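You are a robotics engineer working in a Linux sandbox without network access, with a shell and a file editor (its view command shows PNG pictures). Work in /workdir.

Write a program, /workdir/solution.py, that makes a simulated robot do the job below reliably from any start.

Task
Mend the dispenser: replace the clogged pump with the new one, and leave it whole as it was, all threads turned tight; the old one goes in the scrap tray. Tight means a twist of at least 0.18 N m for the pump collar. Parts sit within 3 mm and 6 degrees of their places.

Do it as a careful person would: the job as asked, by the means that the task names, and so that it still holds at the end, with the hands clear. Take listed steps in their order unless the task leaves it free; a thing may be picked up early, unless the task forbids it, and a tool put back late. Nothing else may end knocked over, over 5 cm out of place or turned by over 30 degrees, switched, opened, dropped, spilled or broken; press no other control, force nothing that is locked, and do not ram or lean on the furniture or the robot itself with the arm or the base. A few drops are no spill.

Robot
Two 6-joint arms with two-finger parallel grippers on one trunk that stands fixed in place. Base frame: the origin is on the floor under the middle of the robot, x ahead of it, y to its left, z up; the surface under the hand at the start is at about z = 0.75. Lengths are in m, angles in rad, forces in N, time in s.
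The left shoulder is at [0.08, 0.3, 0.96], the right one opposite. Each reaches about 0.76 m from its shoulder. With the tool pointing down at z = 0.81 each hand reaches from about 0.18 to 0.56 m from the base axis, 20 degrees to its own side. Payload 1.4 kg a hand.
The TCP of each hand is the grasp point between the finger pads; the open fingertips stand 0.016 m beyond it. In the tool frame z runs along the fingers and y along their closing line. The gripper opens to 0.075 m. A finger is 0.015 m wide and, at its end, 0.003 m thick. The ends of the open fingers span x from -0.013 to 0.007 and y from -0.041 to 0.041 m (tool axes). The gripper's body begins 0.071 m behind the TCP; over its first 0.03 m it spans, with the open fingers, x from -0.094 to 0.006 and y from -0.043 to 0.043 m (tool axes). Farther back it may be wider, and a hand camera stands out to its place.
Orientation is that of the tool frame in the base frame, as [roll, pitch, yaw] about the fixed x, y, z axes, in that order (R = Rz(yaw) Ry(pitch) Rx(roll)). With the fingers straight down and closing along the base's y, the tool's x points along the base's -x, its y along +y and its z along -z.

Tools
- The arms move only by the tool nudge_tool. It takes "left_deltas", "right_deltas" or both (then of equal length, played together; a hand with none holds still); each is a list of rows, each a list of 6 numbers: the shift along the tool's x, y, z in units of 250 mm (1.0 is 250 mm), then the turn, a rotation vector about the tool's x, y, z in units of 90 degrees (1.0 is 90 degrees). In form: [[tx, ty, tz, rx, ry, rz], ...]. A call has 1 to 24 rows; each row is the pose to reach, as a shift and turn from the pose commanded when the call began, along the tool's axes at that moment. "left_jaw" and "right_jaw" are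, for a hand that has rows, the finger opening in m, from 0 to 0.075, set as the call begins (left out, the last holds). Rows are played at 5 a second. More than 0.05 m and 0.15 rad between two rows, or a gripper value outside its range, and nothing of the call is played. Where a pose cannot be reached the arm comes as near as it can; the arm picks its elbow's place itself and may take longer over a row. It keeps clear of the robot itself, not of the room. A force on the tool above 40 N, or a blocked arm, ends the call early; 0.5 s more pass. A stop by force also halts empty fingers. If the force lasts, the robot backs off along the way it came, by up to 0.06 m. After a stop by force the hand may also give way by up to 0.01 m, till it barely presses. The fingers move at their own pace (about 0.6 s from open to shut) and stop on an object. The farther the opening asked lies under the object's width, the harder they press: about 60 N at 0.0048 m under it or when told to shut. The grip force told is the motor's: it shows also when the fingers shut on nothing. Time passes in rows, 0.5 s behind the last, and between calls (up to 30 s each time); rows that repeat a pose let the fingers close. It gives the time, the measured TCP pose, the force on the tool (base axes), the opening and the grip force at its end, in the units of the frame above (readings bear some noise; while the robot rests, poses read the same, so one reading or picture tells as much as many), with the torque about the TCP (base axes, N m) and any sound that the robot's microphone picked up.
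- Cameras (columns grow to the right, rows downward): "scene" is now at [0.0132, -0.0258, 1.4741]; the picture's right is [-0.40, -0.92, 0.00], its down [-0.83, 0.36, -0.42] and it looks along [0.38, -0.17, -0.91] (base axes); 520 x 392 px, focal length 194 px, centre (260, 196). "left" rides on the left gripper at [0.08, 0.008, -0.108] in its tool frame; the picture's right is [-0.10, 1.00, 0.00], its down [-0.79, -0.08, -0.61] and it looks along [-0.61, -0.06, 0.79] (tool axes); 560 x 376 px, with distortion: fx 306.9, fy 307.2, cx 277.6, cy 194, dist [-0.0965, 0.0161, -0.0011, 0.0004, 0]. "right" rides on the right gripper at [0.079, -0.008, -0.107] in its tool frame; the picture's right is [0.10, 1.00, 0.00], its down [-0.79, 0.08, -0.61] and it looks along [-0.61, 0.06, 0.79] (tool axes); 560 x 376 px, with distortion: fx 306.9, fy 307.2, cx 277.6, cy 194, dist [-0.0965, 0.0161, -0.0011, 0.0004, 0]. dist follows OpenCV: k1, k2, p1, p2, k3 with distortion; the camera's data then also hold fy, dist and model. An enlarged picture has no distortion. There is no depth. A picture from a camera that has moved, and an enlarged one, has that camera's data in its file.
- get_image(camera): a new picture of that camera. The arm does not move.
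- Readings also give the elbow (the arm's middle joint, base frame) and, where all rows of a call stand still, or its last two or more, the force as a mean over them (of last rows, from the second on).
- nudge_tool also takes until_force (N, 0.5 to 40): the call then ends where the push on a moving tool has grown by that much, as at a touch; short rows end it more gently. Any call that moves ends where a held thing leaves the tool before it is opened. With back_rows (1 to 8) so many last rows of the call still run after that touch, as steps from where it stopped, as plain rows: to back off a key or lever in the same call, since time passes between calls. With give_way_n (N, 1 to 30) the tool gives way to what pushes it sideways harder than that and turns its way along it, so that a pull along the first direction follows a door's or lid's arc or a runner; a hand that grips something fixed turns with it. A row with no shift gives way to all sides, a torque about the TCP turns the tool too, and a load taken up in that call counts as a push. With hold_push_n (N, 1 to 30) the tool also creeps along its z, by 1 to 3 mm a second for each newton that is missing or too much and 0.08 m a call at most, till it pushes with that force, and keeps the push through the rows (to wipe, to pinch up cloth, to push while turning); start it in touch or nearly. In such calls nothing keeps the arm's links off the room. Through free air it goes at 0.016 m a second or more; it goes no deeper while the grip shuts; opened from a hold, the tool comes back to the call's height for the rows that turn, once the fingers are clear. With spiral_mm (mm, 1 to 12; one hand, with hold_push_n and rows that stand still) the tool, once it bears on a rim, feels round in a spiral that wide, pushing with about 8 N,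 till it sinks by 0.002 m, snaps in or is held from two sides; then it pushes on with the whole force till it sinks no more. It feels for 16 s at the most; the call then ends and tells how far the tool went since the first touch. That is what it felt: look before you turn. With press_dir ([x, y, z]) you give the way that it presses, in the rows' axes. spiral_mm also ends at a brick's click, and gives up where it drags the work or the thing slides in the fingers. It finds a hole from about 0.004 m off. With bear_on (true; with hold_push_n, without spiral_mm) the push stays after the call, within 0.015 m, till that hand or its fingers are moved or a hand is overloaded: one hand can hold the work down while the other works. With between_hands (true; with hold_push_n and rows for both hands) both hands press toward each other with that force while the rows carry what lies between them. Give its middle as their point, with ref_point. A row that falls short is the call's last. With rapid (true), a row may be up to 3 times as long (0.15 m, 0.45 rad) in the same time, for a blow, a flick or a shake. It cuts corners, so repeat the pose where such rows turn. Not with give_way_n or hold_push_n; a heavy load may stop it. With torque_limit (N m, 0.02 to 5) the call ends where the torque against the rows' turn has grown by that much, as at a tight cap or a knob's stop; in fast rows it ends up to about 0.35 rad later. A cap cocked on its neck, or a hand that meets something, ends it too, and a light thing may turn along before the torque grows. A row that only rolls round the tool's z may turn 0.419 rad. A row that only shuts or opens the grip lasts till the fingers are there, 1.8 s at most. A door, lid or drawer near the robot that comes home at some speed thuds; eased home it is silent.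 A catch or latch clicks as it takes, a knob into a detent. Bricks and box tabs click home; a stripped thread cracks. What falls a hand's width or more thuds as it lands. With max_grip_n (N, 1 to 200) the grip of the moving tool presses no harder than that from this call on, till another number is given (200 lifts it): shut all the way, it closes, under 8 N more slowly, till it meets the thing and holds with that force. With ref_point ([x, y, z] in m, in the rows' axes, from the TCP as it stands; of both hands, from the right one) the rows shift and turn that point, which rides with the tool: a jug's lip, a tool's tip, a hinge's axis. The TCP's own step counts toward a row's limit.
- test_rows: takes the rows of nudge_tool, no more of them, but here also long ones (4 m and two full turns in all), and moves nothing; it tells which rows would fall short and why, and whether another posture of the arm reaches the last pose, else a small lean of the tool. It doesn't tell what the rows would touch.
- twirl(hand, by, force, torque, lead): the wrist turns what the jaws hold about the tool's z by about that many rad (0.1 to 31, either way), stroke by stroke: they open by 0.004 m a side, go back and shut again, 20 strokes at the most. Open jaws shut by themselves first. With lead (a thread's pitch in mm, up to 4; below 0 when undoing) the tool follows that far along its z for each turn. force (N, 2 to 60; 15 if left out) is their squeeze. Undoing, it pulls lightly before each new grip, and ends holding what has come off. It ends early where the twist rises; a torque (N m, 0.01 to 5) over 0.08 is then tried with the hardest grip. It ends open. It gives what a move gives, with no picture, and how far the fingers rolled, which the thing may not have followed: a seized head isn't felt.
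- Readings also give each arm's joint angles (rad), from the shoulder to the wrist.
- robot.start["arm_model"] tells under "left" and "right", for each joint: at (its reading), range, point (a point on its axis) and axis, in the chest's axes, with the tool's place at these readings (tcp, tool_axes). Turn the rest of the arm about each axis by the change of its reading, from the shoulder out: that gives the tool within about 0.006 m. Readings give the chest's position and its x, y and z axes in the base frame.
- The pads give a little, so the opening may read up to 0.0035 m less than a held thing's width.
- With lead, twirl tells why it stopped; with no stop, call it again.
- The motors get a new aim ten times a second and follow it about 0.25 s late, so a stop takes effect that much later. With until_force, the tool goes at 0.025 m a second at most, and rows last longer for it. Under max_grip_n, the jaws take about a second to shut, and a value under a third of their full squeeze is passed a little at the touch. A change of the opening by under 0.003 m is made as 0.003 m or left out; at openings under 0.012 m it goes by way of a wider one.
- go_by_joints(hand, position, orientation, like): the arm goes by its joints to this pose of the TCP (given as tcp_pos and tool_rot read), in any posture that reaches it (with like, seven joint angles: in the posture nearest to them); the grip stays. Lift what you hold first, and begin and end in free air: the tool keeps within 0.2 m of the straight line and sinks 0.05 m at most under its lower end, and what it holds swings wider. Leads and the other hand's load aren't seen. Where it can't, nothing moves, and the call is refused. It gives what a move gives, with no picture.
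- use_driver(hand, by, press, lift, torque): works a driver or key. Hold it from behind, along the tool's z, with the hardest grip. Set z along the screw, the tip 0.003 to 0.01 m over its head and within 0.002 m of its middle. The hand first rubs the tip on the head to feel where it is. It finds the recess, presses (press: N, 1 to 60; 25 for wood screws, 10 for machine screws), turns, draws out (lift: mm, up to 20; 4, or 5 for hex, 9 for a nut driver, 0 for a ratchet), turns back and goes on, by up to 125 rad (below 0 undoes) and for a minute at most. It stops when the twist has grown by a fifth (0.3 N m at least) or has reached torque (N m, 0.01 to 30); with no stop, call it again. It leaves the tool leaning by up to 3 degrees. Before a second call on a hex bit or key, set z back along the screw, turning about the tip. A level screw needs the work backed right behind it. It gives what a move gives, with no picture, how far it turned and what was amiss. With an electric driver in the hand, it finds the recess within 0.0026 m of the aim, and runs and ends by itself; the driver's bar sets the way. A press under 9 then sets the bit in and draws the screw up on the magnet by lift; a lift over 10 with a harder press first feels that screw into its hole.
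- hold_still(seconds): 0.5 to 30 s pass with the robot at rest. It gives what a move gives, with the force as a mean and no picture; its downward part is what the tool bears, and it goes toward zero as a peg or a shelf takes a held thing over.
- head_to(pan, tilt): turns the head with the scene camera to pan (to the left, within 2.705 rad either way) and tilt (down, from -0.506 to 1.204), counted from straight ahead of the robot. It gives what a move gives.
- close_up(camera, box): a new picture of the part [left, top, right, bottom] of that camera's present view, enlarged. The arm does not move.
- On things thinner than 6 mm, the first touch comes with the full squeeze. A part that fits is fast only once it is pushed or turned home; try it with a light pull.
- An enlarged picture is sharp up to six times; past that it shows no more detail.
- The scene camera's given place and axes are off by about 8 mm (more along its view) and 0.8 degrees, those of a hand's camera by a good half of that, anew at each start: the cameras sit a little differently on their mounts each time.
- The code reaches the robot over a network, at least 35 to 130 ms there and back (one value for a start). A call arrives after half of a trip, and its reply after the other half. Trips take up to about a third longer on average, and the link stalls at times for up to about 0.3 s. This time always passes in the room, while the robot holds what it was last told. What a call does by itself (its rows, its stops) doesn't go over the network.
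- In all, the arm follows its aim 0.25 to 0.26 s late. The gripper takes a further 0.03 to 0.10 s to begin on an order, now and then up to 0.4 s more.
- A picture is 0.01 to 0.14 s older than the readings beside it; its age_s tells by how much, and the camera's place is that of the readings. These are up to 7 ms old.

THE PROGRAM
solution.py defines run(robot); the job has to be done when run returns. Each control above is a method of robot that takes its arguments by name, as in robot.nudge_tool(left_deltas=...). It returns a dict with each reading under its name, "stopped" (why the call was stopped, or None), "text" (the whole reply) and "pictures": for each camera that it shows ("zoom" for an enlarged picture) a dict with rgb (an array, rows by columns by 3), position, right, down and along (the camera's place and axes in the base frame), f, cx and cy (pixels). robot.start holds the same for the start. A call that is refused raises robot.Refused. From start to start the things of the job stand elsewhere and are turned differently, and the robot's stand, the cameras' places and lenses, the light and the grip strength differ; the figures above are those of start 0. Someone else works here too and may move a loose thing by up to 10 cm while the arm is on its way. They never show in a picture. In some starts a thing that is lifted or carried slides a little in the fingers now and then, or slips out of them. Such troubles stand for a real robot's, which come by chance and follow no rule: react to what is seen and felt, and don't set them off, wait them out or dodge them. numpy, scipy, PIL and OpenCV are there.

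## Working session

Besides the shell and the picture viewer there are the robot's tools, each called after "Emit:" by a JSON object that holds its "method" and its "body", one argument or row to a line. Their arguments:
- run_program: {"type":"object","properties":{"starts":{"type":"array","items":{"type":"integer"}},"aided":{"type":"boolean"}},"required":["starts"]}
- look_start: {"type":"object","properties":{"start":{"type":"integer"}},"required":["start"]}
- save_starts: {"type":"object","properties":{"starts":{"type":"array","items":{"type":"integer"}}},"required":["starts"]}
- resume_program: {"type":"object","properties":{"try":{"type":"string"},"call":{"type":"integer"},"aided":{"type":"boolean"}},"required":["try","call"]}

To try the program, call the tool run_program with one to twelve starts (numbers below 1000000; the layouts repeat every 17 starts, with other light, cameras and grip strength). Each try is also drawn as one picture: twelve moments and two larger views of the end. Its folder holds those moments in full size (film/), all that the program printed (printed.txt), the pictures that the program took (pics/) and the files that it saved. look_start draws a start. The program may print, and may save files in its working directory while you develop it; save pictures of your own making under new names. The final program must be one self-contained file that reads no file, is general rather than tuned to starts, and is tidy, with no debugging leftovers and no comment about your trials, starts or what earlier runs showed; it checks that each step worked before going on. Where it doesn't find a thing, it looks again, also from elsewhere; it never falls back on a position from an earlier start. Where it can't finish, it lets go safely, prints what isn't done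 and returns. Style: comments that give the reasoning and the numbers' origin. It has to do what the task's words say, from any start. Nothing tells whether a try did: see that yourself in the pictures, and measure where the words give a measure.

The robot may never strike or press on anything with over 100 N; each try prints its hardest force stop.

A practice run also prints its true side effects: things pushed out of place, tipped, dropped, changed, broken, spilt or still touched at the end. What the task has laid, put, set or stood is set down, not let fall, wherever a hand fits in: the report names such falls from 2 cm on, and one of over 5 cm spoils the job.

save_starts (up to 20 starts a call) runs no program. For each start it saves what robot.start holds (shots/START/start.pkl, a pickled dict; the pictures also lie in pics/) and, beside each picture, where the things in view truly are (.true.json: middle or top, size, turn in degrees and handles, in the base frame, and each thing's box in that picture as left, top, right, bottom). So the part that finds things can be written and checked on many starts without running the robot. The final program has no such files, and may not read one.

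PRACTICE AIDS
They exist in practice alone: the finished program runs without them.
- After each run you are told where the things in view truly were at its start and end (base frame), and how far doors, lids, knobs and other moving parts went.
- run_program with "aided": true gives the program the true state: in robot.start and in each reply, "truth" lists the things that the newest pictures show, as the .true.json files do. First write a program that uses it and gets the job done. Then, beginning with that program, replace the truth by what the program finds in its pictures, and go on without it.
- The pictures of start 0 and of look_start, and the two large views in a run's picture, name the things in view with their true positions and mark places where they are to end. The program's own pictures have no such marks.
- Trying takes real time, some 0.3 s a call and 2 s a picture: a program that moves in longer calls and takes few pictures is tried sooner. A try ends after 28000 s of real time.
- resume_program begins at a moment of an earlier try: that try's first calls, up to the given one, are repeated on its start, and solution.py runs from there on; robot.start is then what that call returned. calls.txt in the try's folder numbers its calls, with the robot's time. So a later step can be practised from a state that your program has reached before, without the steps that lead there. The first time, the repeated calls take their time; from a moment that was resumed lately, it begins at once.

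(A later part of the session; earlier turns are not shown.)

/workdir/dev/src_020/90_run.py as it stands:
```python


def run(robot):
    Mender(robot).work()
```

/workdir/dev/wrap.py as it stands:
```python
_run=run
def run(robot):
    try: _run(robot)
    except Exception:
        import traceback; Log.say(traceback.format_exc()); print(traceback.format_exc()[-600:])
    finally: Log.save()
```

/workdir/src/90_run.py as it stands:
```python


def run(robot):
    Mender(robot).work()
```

```bash
cd /workdir && ls && wc -l src/* && cat build.sh && ls dev
```

```text
build.sh
dev
m.png
m2.png
mont.py
pics
runs
shots
solution.py
src
start0
  170 src/10_geometry.py
  138 src/20_shapes.py
  291 src/30_vision.py
  245 src/40_world.py
  122 src/50_space.py
  105 src/60_rig.py
   94 src/70_scout.py
  190 src/80_handler.py
  456 src/85_mender.py
    4 src/90_run.py
 1815 total
#!/bin/bash
# build.sh            -> final solution.py
# build.sh dev [exp]  -> with logging hooks (and an experiment instead of 90_run.py)
cd /workdir
if [ "$1" = dev ]; then
  cat src/[0-8]*.py dev/dbg.py ${2:-src/90_run.py} dev/wrap.py > solution.py
else cat src/[0-9]*.py > solution.py; fi
python3 -m py_compile solution.py && rm -rf __pycache__ && wc -l solution.py
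006_start1.pkl
006_start6.pkl
L.py
R.pkl
X.pkl
_resume.py
a1.py
a2.py
a3.py
a4.py
a5.py
a6.py
b1.py
base.py
c1.py
c2.py
cand.py
d0.py
d1.py
d2.py
d3.py
d4.py
d5.py
d6.py
d7.py
dbg.py
e1.py
e10.py
e11.py
e2.py
e3.py
e4.py
e5.py
e6.py
e7.py
e9.py
ed.py
ex.py
fq.py
g1.py
g1x.py
g2.py
h1.py
jump.py
k1.py
k2.py
k3.py
k4.py
kin.py
lg.sh
lib.py
map1.py
models.py
n1.py
n2.py
o6.txt
ov.py
raw.py
reach.py
reg.py
regd.py
resume.py
s1.py
s2.py
s3.py
sf.py
show.py
show2.py
src_020
src_old
sum.sh
vis.py
wrap.py
x1.py
y1.py
```

```bash
cd /workdir && cat src/10_geometry* src/20_shapes* src/30_vision*
```

```text
from collections import namedtuple
from contextlib import suppress

import cv2
import numpy as np
from scipy.spatial import ConvexHull
from scipy.spatial.transform import Rotation

MM = 0.001
DEG = np.pi / 180
UP = np.array([0.0, 0.0, 1.0])
TABLE_Z = 0.75
HANDS = ("left", "right")


class Trouble(Exception):
    """A step did not work and could not be made to."""


# ---------------------------------------------------------------- geometry

def rotation(vector):
    return cv2.Rodrigues(np.asarray(vector, float))[0]


def rotation_vector(R):
    return Rotation.from_matrix(R).as_rotvec()


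def frame(R=np.eye(3), p=(0, 0, 0)):
    T = np.eye(4)
    T[:3, :3], T[:3, 3] = R, p
    return T


def shift(x=0.0, y=0.0, z=0.0):
    return frame(p=(x, y, z))


def spin(angle):
    return frame(rotation(angle * UP))


def twist(x):
    """The frame shifted by x[:3] and turned by the rotation vector x[3:]."""
    return frame(rotation(x[3:6]), x[:3])


def untwist(T):
    return np.r_[T[:3, 3], rotation_vector(T[:3, :3])]


def inv(T):
    return frame(T[:3, :3].T, -T[:3, :3].T @ T[:3, 3])


def apply(T, points):
    return np.asarray(points) @ T[:3, :3].T + T[:3, 3]


def norm(v):
    return np.linalg.norm(v, axis=-1)


def wrap(angle, period=2 * np.pi):
    return (angle + period / 2) % period - period / 2


def square_up(M):
    """The rotation nearest to axes that were told with few digits."""
    u, _, vt = np.linalg.svd(M)
    return u @ vt


def toward(angle):
    return np.array([np.cos(angle), np.sin(angle), 0.0])


def bearing(v):
    return np.arctan2(v[1], v[0])


def yaw_of(T):
    return bearing(T[:3, 0])


def tilt_of(T):
    return np.arccos(np.clip(T[2, 2], -1, 1))


def standing(xy, yaw=0.0, z=TABLE_Z):
    return frame(rotation(yaw * UP), (xy[0], xy[1], z))


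def tool(position, heading, lean=0.0, roll=0.0):
    """Fingers down, their tips then swung by `lean` toward `heading`, and by `roll` sideways.

    They close across the heading, and the camera is behind them."""
    return frame(rotation(heading * UP) @ rotation([roll, 0, 0]) @ rotation([0, np.pi - lean, 0]), position)


def angles_of(T):
    """The heading, lean and roll of a tool frame."""
    heading, roll, pitch = Rotation.from_matrix(T[:3, :3] * [-1, 1, -1]).as_euler("ZXY")
    return heading, -pitch, roll


def back(T, distance):
    """A tool frame drawn back along its fingers."""
    return T @ shift(z=-distance)


class Chain:
    """One arm's six joints, from the model in robot.start."""

    JOINTS = [0, 1, 3, 4, 5, 6]  # the third of the seven that are told is fixed

    def __init__(self, model, chest):
        pick = lambda key: np.array(model[key], float)[self.JOINTS]
        self.zero, self.limits = pick("at"), pick("range")
        self.points = pick("point") + chest
        self.axes = pick("axis") / norm(pick("axis"))[:, None]
        self.tcp = frame(square_up(np.array(model["tool_axes"]).T), np.array(model["tcp"]) + chest)
        self.base = self.points[0]

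    def forward(self, q):
        """Tool frame, joint places and the Jacobian about the TCP."""
        T, points, axes = np.eye(4), [], []
        for point, axis, turn in zip(self.points, self.axes, q - self.zero):
            points.append(apply(T, point))
            axes.append(T[:3, :3] @ axis)
            R = rotation(axis * turn)
            T = T @ frame(R, point - R @ point)
        T, points, axes = T @ self.tcp, np.array(points), np.array(axes)
        return T, points, np.vstack([np.cross(axes, T[:3, 3] - points).T, axes.T])

    def solve(self, goal, q=None):
        """Joint angles for a tool frame, and by how much (m) they miss it."""
        if q is None:  # begin with the shoulder facing the wrist and the wrist at the goal's lean
            swing = bearing(apply(goal, [-0.05, 0, -0.2]) - self.base)
            heading, lean, _ = angles_of(goal)
            turn = wrap(heading - swing)
            q = self.zero + [-swing, 0, 0, -lean * np.cos(turn), 0, turn * np.cos(lean)]
        lever = np.repeat([1, 0.2], 3)  # turns count at about the hand's length
        for _ in range(40):
            T, _, J = self.forward(q)
            miss = lever * np.r_[goal[:3, 3] - T[:3, 3], rotation_vector(goal[:3, :3] @ T[:3, :3].T)]
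            J = lever[:, None] * J
            step = np.linalg.solve(J.T @ J + 1e-4 * np.eye(6), J.T @ miss)
            last, q = q, np.clip(q + step * min(1, 0.4 / (np.abs(step).max() + 1e-9)), *self.limits.T)
            if np.abs(q - last).max() < 5e-4:
                break
        return q, norm(miss)

    def ease(self, goal):
        """How far (rad) the joints stay from their ends, and the elbow from all but straight."""
        q, miss = self.solve(goal)
        return min((q - self.limits[:, 0]).min(), (self.limits[:, 1] - q).min(), q[2] - 0.55) - 10 * miss

    def ahead(self, position):
        """The heading that points away from the shoulder: there the wrist's roll is at its middle."""
        return bearing(np.asarray(position)[:2] - self.base[:2])

    def line(self, a, b, pace):
        """Tool frames from a to b, at most `pace` metres apart, turning the way the wrist can."""
        ends = np.array([np.r_[T[:3, 3], angles_of(T)] for T in (a, b)])
        ends[:, 3] = [self.ahead(end) + wrap(end[3] - self.ahead(end)) for end in ends]
        way = ends[1] - ends[0]
        n = int(max(norm(way[:3]) / pace, np.abs(way[3:]).sum() / min(0.14, 8 * pace))) + 1  # rows turn 0.15 at most
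        return [tool(step[:3], *step[3:]) for step in np.linspace(*ends, n + 1)[1:]]


# ------------------------------------------------------------------ shapes
# Every thing is a few convex solids. Sizes are in mm, measured in enlarged
# pictures; z runs up from each thing's own foot.

class Solid:
    """The convex hull of some rings of points.

    colour: what its inside looks like (see likeness); creases: rings that show
    as an edge also within the outline; clear: it hides nothing; weight: how
    far its edges are trusted."""

    def __init__(self, rings, colour=None, creases=(), clear=False, weight=1.0):
        self.points = np.concatenate(rings)
        self.colour, self.clear, self.weight = colour, clear, weight
        ends = np.cumsum([0] + [len(r) for r in rings])
        self.loops = [np.arange(ends[k], ends[k + 1]) for k in creases]
        faces = ConvexHull(self.points).equations
        self.faces = faces[np.unique(faces.round(4), axis=0, return_index=True)[1]]
        self.middle = self.points.mean(0)
        self.radius = norm(self.points - self.middle).max()
        # Points on and just under its skin, a centimetre apart, stand for it as an obstacle.
        low, high = self.points.min(0), self.points.max(0)
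        grid = lattice(*[np.linspace(a, b, int((b - a) / 0.01) + 2) for a, b in zip(low, high)]).reshape(-1, 3)
        self.skin = np.vstack([self.points, grid[np.abs(self.outside(grid) + 3 * MM) < 4 * MM]])

    def outside(self, points):
        """About how far points lie outside of it."""
        return (points @ self.faces[:, :3].T + self.faces[:, 3]).max(1)

    def gap(self, T, points):
        """How near the points come to it when it lies at T, up to 5 cm."""
        near = points[norm(points - apply(T, self.middle)) < self.radius + 0.05]
        return self.outside(apply(inv(T), near)).min(initial=0.05)

    def hides(self, eye, points, margin):
        """Which points it hides from the eye, when shrunk by the margin."""
        rays = points - eye
        near = norm(np.cross(rays, self.middle - eye)) < (self.radius + abs(margin)) * norm(rays)
        slope = rays[near] @ self.faces[:, :3].T
        with np.errstate(divide="ignore", invalid="ignore"):
            t = -(self.faces[:, :3] @ eye + self.faces[:, 3] + margin) / slope
        enter = np.where(slope < 0, t, 0).max(1, initial=0)
        near[near] = enter < np.where(slope > 0, t, 1).min(1, initial=1)
        return near


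def lattice(*axes):
    return np.stack(np.meshgrid(*axes, indexing="ij"), -1)


def ring(z, half_x, half_y, radius, n=8):
    """A level rectangle with rounded corners, or a circle."""
    if radius >= half_x:
        angle = (np.arange(4 * n) + 0.5) * np.pi / 2 / n
    else:
        angle = (np.linspace(0, np.pi / 2, n) + np.arange(4)[:, None] * np.pi / 2).ravel()
    x = np.repeat([1, -1, -1, 1], n) * (half_x - radius) + radius * np.cos(angle)
    y = np.repeat([1, 1, -1, -1], n) * (half_y - radius) + radius * np.sin(angle)
    return np.c_[x, y, np.full(4 * n, z)] * MM


def lathe(*profile, x=0, **looks):
    """A round solid from (z, radius) pairs."""
    return Solid([ring(z, r, r, r, 10) + [x * MM, 0, 0] for z, r in profile], **looks)


def slab(*profile, **looks):
    """A solid from (z, half x, half y, corner radius) sections."""
    return Solid([ring(*section) for section in profile], **looks)


def box(xs, ys, zs, **looks):
    corners = [(xs[0], ys[0]), (xs[1], ys[0]), (xs[1], ys[1]), (xs[0], ys[1])]
    return Solid([np.array([(x, y, z) for x, y in corners]) * MM for z in zs], **looks)


def finger(side):
    """A finger as it shows, in the tool frame at zero opening: (z, inner y, outer y, back x)."""
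    sections = ((16, 0, 3.05, -4.8), (-9.9, 0.58, 7.6, -27.5), (-48, 1.73, 23.5, -54), (-63, 2, 25, -80))
    rings = [np.array([(6, y0, z), (6, y1, z), (x, min(y1, y0 + 3), z), (x, y0, z)]) * [MM, side * MM, MM]
             for z, y0, y1, x in sections]
    return [Solid(rings[k:k + 2], "black") for k in range(3)]


def finger_bulk(side):
    """A finger as it bumps into things: its hollow back counts as filled. (z, outer y, back x)."""
    return Solid([np.array([(6, 0, z), (6, y, z), (x, y, z), (x, 0, z)]) * [MM, side * MM, MM]
                  for z, y, x in ((16, 3, -5), (-50, 25, -90), (-63, 25, -90))])


FINGERS = {side: finger(side) for side in (-1, 1)}
FINGER_BULK = {side: finger_bulk(side) for side in (-1, 1)}
# The rack that the fingers ride on, the body with the wrist, and the camera.
PALM = [box((-94, 6), (-43, 43), (-85, -63)), lathe((-85, 30), (-140, 30), x=-44),
        box((67, 93), (-13, 13), (-121, -90))]
# The wrist's two motors, about the axis that the hand rolls on.
WRIST = [box((-82, 30), (-35, 35), (-200, -130)), box((-45, 35), (-60, 60), (-265, -200))]
ROLL_AXIS = shift(x=-0.044)
# Dip tube, body, flange, boss and stem.
PUMP = [lathe((0, 2.4), (62, 2.4)), lathe((62, 3.5), (70, 8.5), (100, 8.5)),
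        lathe((100, 13.5), (103.2, 13.5), creases=[1]), lathe((103.2, 7), (113.4, 7), (115, 5.9)),
        lathe((115, 4.3), (134.4, 4.3), (136, 3.2))]
NOZZLE = Solid([ring(z, 3.6 - bevel, 5.85 - bevel, 1, 3) - [0, 13.85 * MM, 0]
                for z, bevel in ((13.9, 1), (14.9, 0), (19.2, 0), (20.2, 1))], creases=[2])
SHAPES = {
    # Body, the ring that takes the cover, the neck and its mouth.
    "bottle": [slab((0, 27, 27, 8), (2, 29, 29, 10), (92.5, 29, 29, 10), (95, 27.7, 27.7, 13), colour="teal"),
               lathe((95, 23.8), (101.6, 23.8), (102.5, 22.8), weight=0.5),
               lathe((102, 14), (121, 14), weight=0.5), lathe((120.9, 10), (121.1, 10), weight=0.5)],
    "cover": [lathe((0, 27), (78, 27), clear=True, creases=[1], weight=0.6)],
    "head": [lathe((-0.4, 11.1), (20.4, 11.1), (22, 9.7), creases=[2]), NOZZLE],
    "collar": [lathe((0, 19), (19.5, 19), (21, 18.2), creases=[2], weight=0.6),
               lathe((20.9, 8), (21.1, 8), weight=0.6, clear=True)],
    "old pump": PUMP,
    "new pump": PUMP,
    "spares": [slab((0, 51.4, 51.4, 8), (16, 55, 55, 9), colour="green"),
               box((-21.8, 21.8), (-21.8, 21.8), (3, 86), creases=[1], weight=0.4)],  # the block with the new pump
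    "scrap": [slab((0, 91.7, 56.7, 8), (17, 95, 60, 10), (18, 94.5, 59.5, 10), colour="red")],
}
# Height (m) of each part's foot over the bottle's foot in the whole dispenser, and of the spare over its tray's.
SEAT = {"old pump": 0.021, "new pump": 0.021, "collar": 0.107, "head": 0.143, "cover": 0.095}
SPARE_SEAT = 0.008
SCRAP_FLOOR = 0.004


def hand_bulk(T, opening):
    """(solid, frame) pairs of a hand."""
    return [(FINGER_BULK[side], T @ shift(y=side * opening / 2)) for side in (-1, 1)] + [(s, T) for s in PALM]


def skin(bulk):
    return np.vstack([np.zeros((0, 3))] + [apply(T, solid.skin) for solid, T in bulk])


def height(name):
    return max(solid.points[:, 2].max() for solid in SHAPES[name])

# ------------------------------------------------------------------ vision
# Things are found by laying their outlines on the edges in a picture.

def soft(x):
    return 1 / (1 + np.exp(-np.clip(x, -30, 30)))


def likeness(colour, rgb):
    """0 to 1. Ratios of channels are used as they hold in light and in shadow."""
    r, g, b = np.moveaxis(rgb + 4.0, -1, 0)
    rg, gb = np.log(r / g), np.log(g / b)
    if colour == "teal":  # in its own shadow it is lit by the table, and takes on some of that colour
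        dark = soft((45 - r) / 6)
        return (soft((0.24 + 0.07 * dark - np.abs(gb - rg - 0.48 - 0.07 * dark)) / 0.04)
                * soft((0.62 + 0.3 * dark - gb) / 0.06) * soft((0.24 - rg) / 0.04))
    if colour == "green":
        return soft((-rg - 0.15) / 0.06) * soft((gb - 0.4) / 0.06)
    if colour == "red":
        return soft((rg - 0.55) / 0.08) * soft((0.55 - gb) / 0.08)
    if colour == "wood":
        return soft((rg - 0.1) / 0.04) * soft((0.8 - rg) / 0.05) * soft((gb - 0.65) / 0.08)
    return soft((85 - r) / 10) * soft((0.6 - gb) / 0.1)  # black


class View:
    """A picture without distortion, and the camera frame that was told with it."""

    def __init__(self, picture):
        rgb = np.ascontiguousarray(picture["rgb"])
        self.f = picture["f"]
        self.centre = np.array([picture["cx"], picture["cy"]]) - 0.5  # told from the pixel's corner
        self.size = np.array(rgb.shape[1::-1])
        if "dist" in picture:
            matrix = lambda fy: np.array([[self.f, 0, self.centre[0]], [0, fy, self.centre[1]], [0, 0, 1]])
            maps = cv2.initUndistortRectifyMap(matrix(picture["fy"]), np.array(picture["dist"], float), None,
                                               matrix(self.f), rgb.shape[1::-1], cv2.CV_32FC1)
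            rgb = cv2.remap(rgb, *maps, cv2.INTER_CUBIC, borderMode=cv2.BORDER_REPLICATE)
        self.rgb = rgb
        self.smooth = cv2.GaussianBlur(rgb.astype(np.float32), (0, 0), 0.7)
        self.told = frame(square_up(np.c_[picture["right"], picture["down"], picture["along"]]), picture["position"])
        self.half = cv2.GaussianBlur(cv2.resize(rgb, None, fx=0.5, fy=0.5, interpolation=cv2.INTER_AREA)
                                     .astype(np.float32), (0, 0), 0.6)
        self.slopes = [cv2.Sobel(self.half, -1, *d) / 8 / (self.half.mean(2, keepdims=True) + 25)
                       for d in ((1, 0), (0, 1))]
        self.maps = {}

    def pixels(self, points):
        return self.centre + self.f * points[..., :2] / np.maximum(points[..., 2:], 1e-3)

    def holds(self, pixels, margin=2):
        return ((pixels >= margin) & (pixels < self.size - 1 - margin)).all(-1)

    def colours(self, pixels):
        pixels = pixels.astype(np.float32)
        return cv2.remap(self.smooth, pixels[..., 0], pixels[..., 1], cv2.INTER_LINEAR,
                         borderMode=cv2.BORDER_REPLICATE)

    def edge_map(self, colour, way):
        """At half size: how well an edge with its outward normal at way * 22.5 degrees suits each pixel."""
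        way = way if colour else way % 8
        if (colour, way) not in self.maps:
            (gx, gy), (c, s, _) = self.slopes, toward(way * np.pi / 8)
            edge = np.maximum(norm(c * gx + s * gy) - 1.2 * norm(c * gy - s * gx), 0)
            edge = edge / (edge + 0.05)
            if colour:
                if colour not in self.maps:
                    self.maps[colour] = likeness(colour, self.half).astype(np.float32)
                beside = lambda k: cv2.warpAffine(self.maps[colour], np.float32([[1, 0, -k * c], [0, 1, -k * s]]),
                                                  edge.shape[::-1], borderMode=cv2.BORDER_REPLICATE)
                edge = 1.5 * edge * (0.15 + 0.85 * beside(-1.5)) * (1 - 0.7 * beside(1.5))
            edge = cv2.GaussianBlur(cv2.dilate(edge.astype(np.float32), np.ones((2, 2), np.uint8)), (0, 0), 0.7)
            self.maps[colour, way] = edge - 0.6 * cv2.blur(edge, (13, 13))  # clutter counts for less
        return self.maps[colour, way]


def outline(view, solid, T, gap):
    """Points of a solid's outline and creases, `gap` pixels apart: (points, normals, is crease)."""
    corners = apply(T, solid.points)
    found = [(np.zeros((0, 3)), np.zeros((0, 2)), np.zeros(0, bool))]
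    if corners[:, 2].min() > 0.01:
        pixels = view.pixels(corners)
        hull = cv2.convexHull(pixels.astype(np.float32), returnPoints=False)[:, 0]
        for loop in [hull] + solid.loops:
            i, j = loop, np.roll(loop, -1)
            side = pixels[j] - pixels[i]
            length = norm(side) * (loop is hull or ~(np.isin(i, hull) & np.isin(j, hull)))
            run = np.r_[0, np.cumsum(length)]
            at = np.arange(gap / 2, run[-1], max(gap, run[-1] / 400))
            k = np.searchsorted(run, at, side="right") - 1
            t = (at - run[k]) / length[k]
            t = (t * corners[i[k], 2] / (t * corners[i[k], 2] + (1 - t) * corners[j[k], 2]))[:, None]
            normals = side[k, ::-1] * [1, -1] / length[k, None]
            normals *= np.sign((normals * (pixels[i[k]] - pixels[loop].mean(0))).sum(1))[:, None]
            found.append((solid.points[i[k]] * (1 - t) + solid.points[j[k]] * t, normals,
                          np.full(len(k), loop is not hull)))
    return [np.concatenate(column) for column in zip(*found)]


class Marks:
    """The outline points that can be seen of all things, with the frames (camera axes) as given.

    bodies: {name: solids}; screens: (solid, frame) pairs that only hide."""

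    def __init__(self, view, bodies, frames, screens, gap=5, border=2):
        self.view, rows = view, []
        for name, solids in bodies.items():
            for solid in solids:
                points, normals, crease = outline(view, solid, frames[name], gap)
                seen = view.holds(view.pixels(apply(frames[name], points)), border)
                rows += [(name, solid, *row) for row in zip(points[seen], normals[seen], crease[seen])]
        column = lambda k, *shape: np.array([row[k] for row in rows]).reshape(len(rows), *shape)
        self.owner, self.solid, self.crease = column(0), column(1), column(4).astype(bool)
        self.points, self.normals = column(2, 3), column(3, 2)
        placed, seen = self.placed(frames), np.ones(len(rows), bool)
        hiders = [(solid, frames[name]) for name in bodies for solid in bodies[name] if not solid.clear]
        # An outline must not hide itself, and the hands' shapes are known only to 2 mm.
        for k, (solid, T) in enumerate(hiders + screens):
            margin = -2 * MM if k >= len(hiders) else 0.3 * MM
            seen[seen] = ~solid.hides(inv(T)[:3, 3], apply(inv(T), placed[seen]), margin)
        for key in ("owner", "solid", "crease", "points", "normals"):
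            setattr(self, key, getattr(self, key)[seen])
        self.weight = np.array([solid.weight for solid in self.solid])
        self.colour = np.array([None if c else s.colour for s, c in zip(self.solid, self.crease)], object)

    def placed(self, frames):
        placed = np.zeros_like(self.points)
        for name in np.unique(self.owner):
            placed[self.owner == name] = apply(frames[name], self.points[self.owner == name])
        return placed

    def pixels(self, frames):
        return self.view.pixels(self.placed(frames))

    def edges(self, frames, reach):
        """The likeliest edge along each normal: its pixel, and its strength from 0 to 1."""
        start, normals = self.pixels(frames), self.normals[:, None]
        steps = np.arange(-reach - 4.0, reach + 5)
        line = start[:, None] + steps[:, None] * normals
        rgb = np.mean([self.view.colours(line + k * normals[..., ::-1] * [-1, 1]) for k in (-1.5, 0, 1.5)], 0)
        slope = norm(rgb[:, 4:-2] - rgb[:, 2:-4])
        score = slope / (slope + 0.1 * (rgb[:, 3:-3].mean(2) + 25))
        for colour in set(self.colour) - {None}:
            like = likeness(colour, rgb[self.colour == colour])
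            score[self.colour == colour] *= (0.05 + 0.95 * like[:, :-6]) * (1 - 0.6 * like[:, 6:])
        peak = np.pad((slope[:, 1:-1] >= slope[:, :-2]) & (slope[:, 1:-1] > slope[:, 2:]), ((0, 0), (1, 1)))
        score, steps = score * peak * self.view.holds(line[:, 3:-3]), steps[3:-3]
        k = np.clip((score * np.exp(-0.5 * (steps / reach) ** 2)).argmax(1), 1, len(steps) - 2)
        before, at, after = (slope[np.arange(len(k)), k + d] for d in (-1, 0, 1))
        offset = steps[k] + np.clip(0.5 * (before - after) / np.minimum(before - 2 * at + after, -1e-6), -1, 1)
        return start + offset[:, None] * self.normals, score[np.arange(len(k)), k]


def slopes(function, x):
    """A function's value and its Jacobian."""
    value = function(x)
    return value, np.stack([(function(x + 1e-4 * e) - value) / 1e-4 for e in np.eye(len(x))], -1)


class Fit:
    """Lays bodies on a picture's edges.

    scene(z) gives the bodies' frames and the screens, in camera axes; z is
    scaled so that what was known before the picture is 0 +- 1."""

    def __init__(self, view, bodies, scene, z, reaches=(6, 4, 3, 2)):
        self.view, self.z, self.covariance, self.score = view, z, np.eye(len(z)), -np.inf
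        self.found, self.share, self.count = 0.0, dict.fromkeys(bodies, 0.0), dict.fromkeys(bodies, 0)
        for reach in reaches:
            frames, screens = scene(z)
            marks = Marks(view, bodies, frames, screens)
            if len(marks.points) < 8:
                return
            edges, strength = marks.edges(frames, reach)
            miss, J = slopes(lambda z: ((marks.pixels(scene(z)[0]) - edges) * marks.normals).sum(1), z)
            step = np.zeros(len(z))
            # Ever tighter robust weights let stray edges drop out. Neighbouring
            # points err together, so each counts as good to about two pixels.
            for width in np.maximum(reach / np.array([1, 2, 3, 3, 3]), 0.7):
                weight = strength ** 2 * marks.weight / (1 + ((miss + J @ step) / width) ** 2) ** 2 / (1 + width) ** 2
                information = J.T @ (J * weight[:, None]) + np.eye(len(z))
                step = -np.linalg.solve(information, J.T @ (weight * miss) + z)
            z = z + step
        good = (np.abs(miss + J @ step) < 1.3) & (strength > 0.25)
        self.z, self.covariance, self.marks, self.good = z, np.linalg.inv(information), marks, good
        self.score = (good * strength - 0.2) @ marks.weight - 0.5 * z @ z  # chance gives about 0.2 a point
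        self.found = np.average(good, weights=marks.weight)  # the share of the outlines that lies on edges
        for name in np.unique(marks.owner):
            mine = marks.owner == name
            self.share[name], self.count[name] = np.average(good[mine], weights=marks.weight[mine]), mine.sum()


def guesses(view, bodies, scene, z, keep=3):
    """Starts for a Fit: the outlines slid, scaled and turned as far as z's doubt allows."""
    frames, screens = scene(z)
    marks = Marks(view, bodies, frames, screens, gap=6, border=-30)
    if len(marks.points) < 8:
        return []
    start, J = slopes(lambda z: marks.pixels(scene(z)[0]), z)
    middle = start.mean(0)
    arms = start - middle
    reach = int(np.clip(1.6 * norm(J.mean(0)).max(), 2, 90))  # 3.2 sigma, in half-size pixels
    size = np.sqrt((arms ** 2).sum(1).mean())
    ranges = []
    for field in (arms, arms[:, ::-1] * [-1, 1]):  # growing, turning; steps move the outline by 3 pixels
        sigma = norm(np.einsum("ni,nik->k", field, J)) / (arms ** 2).sum()
        n = min(int(2.5 * sigma * size / 3 + 0.5), 3)
        ranges.append(np.arange(-n, n + 1) * max(3 / size, 2.5 * sigma / 3.5))
    pad, padded, maps = 3 * reach + 40, {}, []
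    for colour, normal in zip(marks.colour, marks.normals):
        key = colour, int(round(bearing(normal) / (np.pi / 8))) % 16
        if key not in padded:
            padded[key] = np.pad(view.edge_map(*key), pad)
        maps.append(padded[key])
    peaks = []
    for grow in ranges[0]:
        for turn in ranges[1]:
            moved = start + grow * arms + turn * arms[:, ::-1] * [-1, 1]
            votes = np.zeros((2 * reach + 1, 2 * reach + 1), np.float32)
            for edge, weight, (i, j) in zip(maps, marks.weight, np.round(moved / 2 + 0.25).astype(int) + pad):
                patch = edge[max(j - reach, 0):j + reach + 1, max(i - reach, 0):i + reach + 1]
                if patch.shape == votes.shape:
                    votes += weight * patch
            for _ in range(2):
                j, i = np.unravel_index(votes.argmax(), votes.shape)
                peaks.append((votes[j, i], moved + 2 * np.array([i - reach, j - reach])))
                votes[max(j - 3, 0):j + 4, max(i - 3, 0):i + 4] = -np.inf
    goals, starts = [], []
    for _, goal in sorted(peaks, key=lambda peak: -peak[0]):
        if len(goals) < keep and all(norm(goal - other).mean() > 6 for other in goals):
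            goals.append(goal)
            guess, weight = z, 2 / len(goal)
            for _ in range(2):
                miss, J = slopes(lambda z: (marks.pixels(scene(z)[0]) - goal).ravel(), guess)
                guess = guess - np.linalg.solve(weight * J.T @ J + np.eye(len(z)), weight * J.T @ miss + guess)
            starts.append(guess)
    return starts


def best_fit(view, bodies, scene, n):
    zero = np.zeros(n)
    fits = [Fit(view, bodies, scene, z) for z in [zero] + guesses(view, bodies, scene, zero)]
    return max(fits, key=lambda fit: fit.score)


def nozzle_turn(view, T):
    """How far a head at T (camera axes) is to be turned to have its nozzle where the picture has it, or None.

    From some sides the nozzle is black on black, but its top always has the very shade of the head's top."""
    colours = lambda points: view.colours(view.pixels(apply(T, points * MM)))
    own = np.median(colours(lattice([-5, 0, 5], [-5, 0, 5], [22])[:, :, 0]), (0, 1))
    turns = np.arange(-180, 180, 2) * DEG

    def alike(xs, ys):
        points = lattice(xs, ys, [20]).reshape(-1, 3)
        ratios = np.log((colours(np.array([apply(spin(turn), points) for turn in turns])) + 8) / (own + 8))
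        shade = ratios.mean(2)
        return np.exp(-(shade / 0.25) ** 2 - (norm(ratios - shade[..., None]) / 0.1) ** 2).mean(1)

    across, along = np.arange(-2, 3), np.arange(-18, -12)
    votes = alike(across, along) * (1 - (2 * alike([-4.5, 4.5], along) + alike(across, [-22])) / 3)
    top, off = votes.max(), wrap(turns - turns[votes.argmax()])
    if top < max(0.35, 2 * votes[np.abs(off) > 30 * DEG].max()):
        return None
    return turns[votes.argmax()] + np.average(off, weights=np.maximum(votes - top / 2, 0))


def likely_places(view, eye, name):
    """Where on the table a thing of one colour may stand: that colour within its outline, bare wood round it.

    The wood tells the dispenser from its drawings on the leaflet."""
    solid = SHAPES[name][0]
    corners = solid.points[4::8]
    inside = solid.middle + np.vstack([k * (corners - solid.middle) for k in (0.4, 0.8)])
    foot = corners[:4] + np.sign(corners[:4]) * [0.015, 0.015, 0]
    around = np.vstack([foot + t * (np.roll(foot, 1, 0) - foot) for t in (0, 0.25, 0.5, 0.75)])
    places = lattice(np.arange(0.2, 0.72, 0.007), np.arange(-0.65, 0.65, 0.007), [TABLE_Z]).reshape(-1, 3)
    looks = {colour: likeness(colour, view.smooth).astype(np.float32) for colour in (solid.colour, "wood")}

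    def share(colour, points):
        pixels = view.pixels(apply(inv(eye), places[:, None] + points)).astype(np.float32)
        return cv2.remap(looks[colour], pixels[..., 0], pixels[..., 1], cv2.INTER_LINEAR).mean(1)

    yaws = np.arange(0, 180, 15) * DEG
    scores = np.array([share(solid.colour, apply(spin(yaw), inside)) * share("wood", apply(spin(yaw), around))
                       for yaw in yaws])
    for _ in range(3):
        k, best = np.unravel_index(scores.argmax(), scores.shape)
        if scores[k, best] > 0.1:
            yield standing(places[best], yaws[k])
        scores[:, norm(places - places[best]) < 0.05] = 0
```

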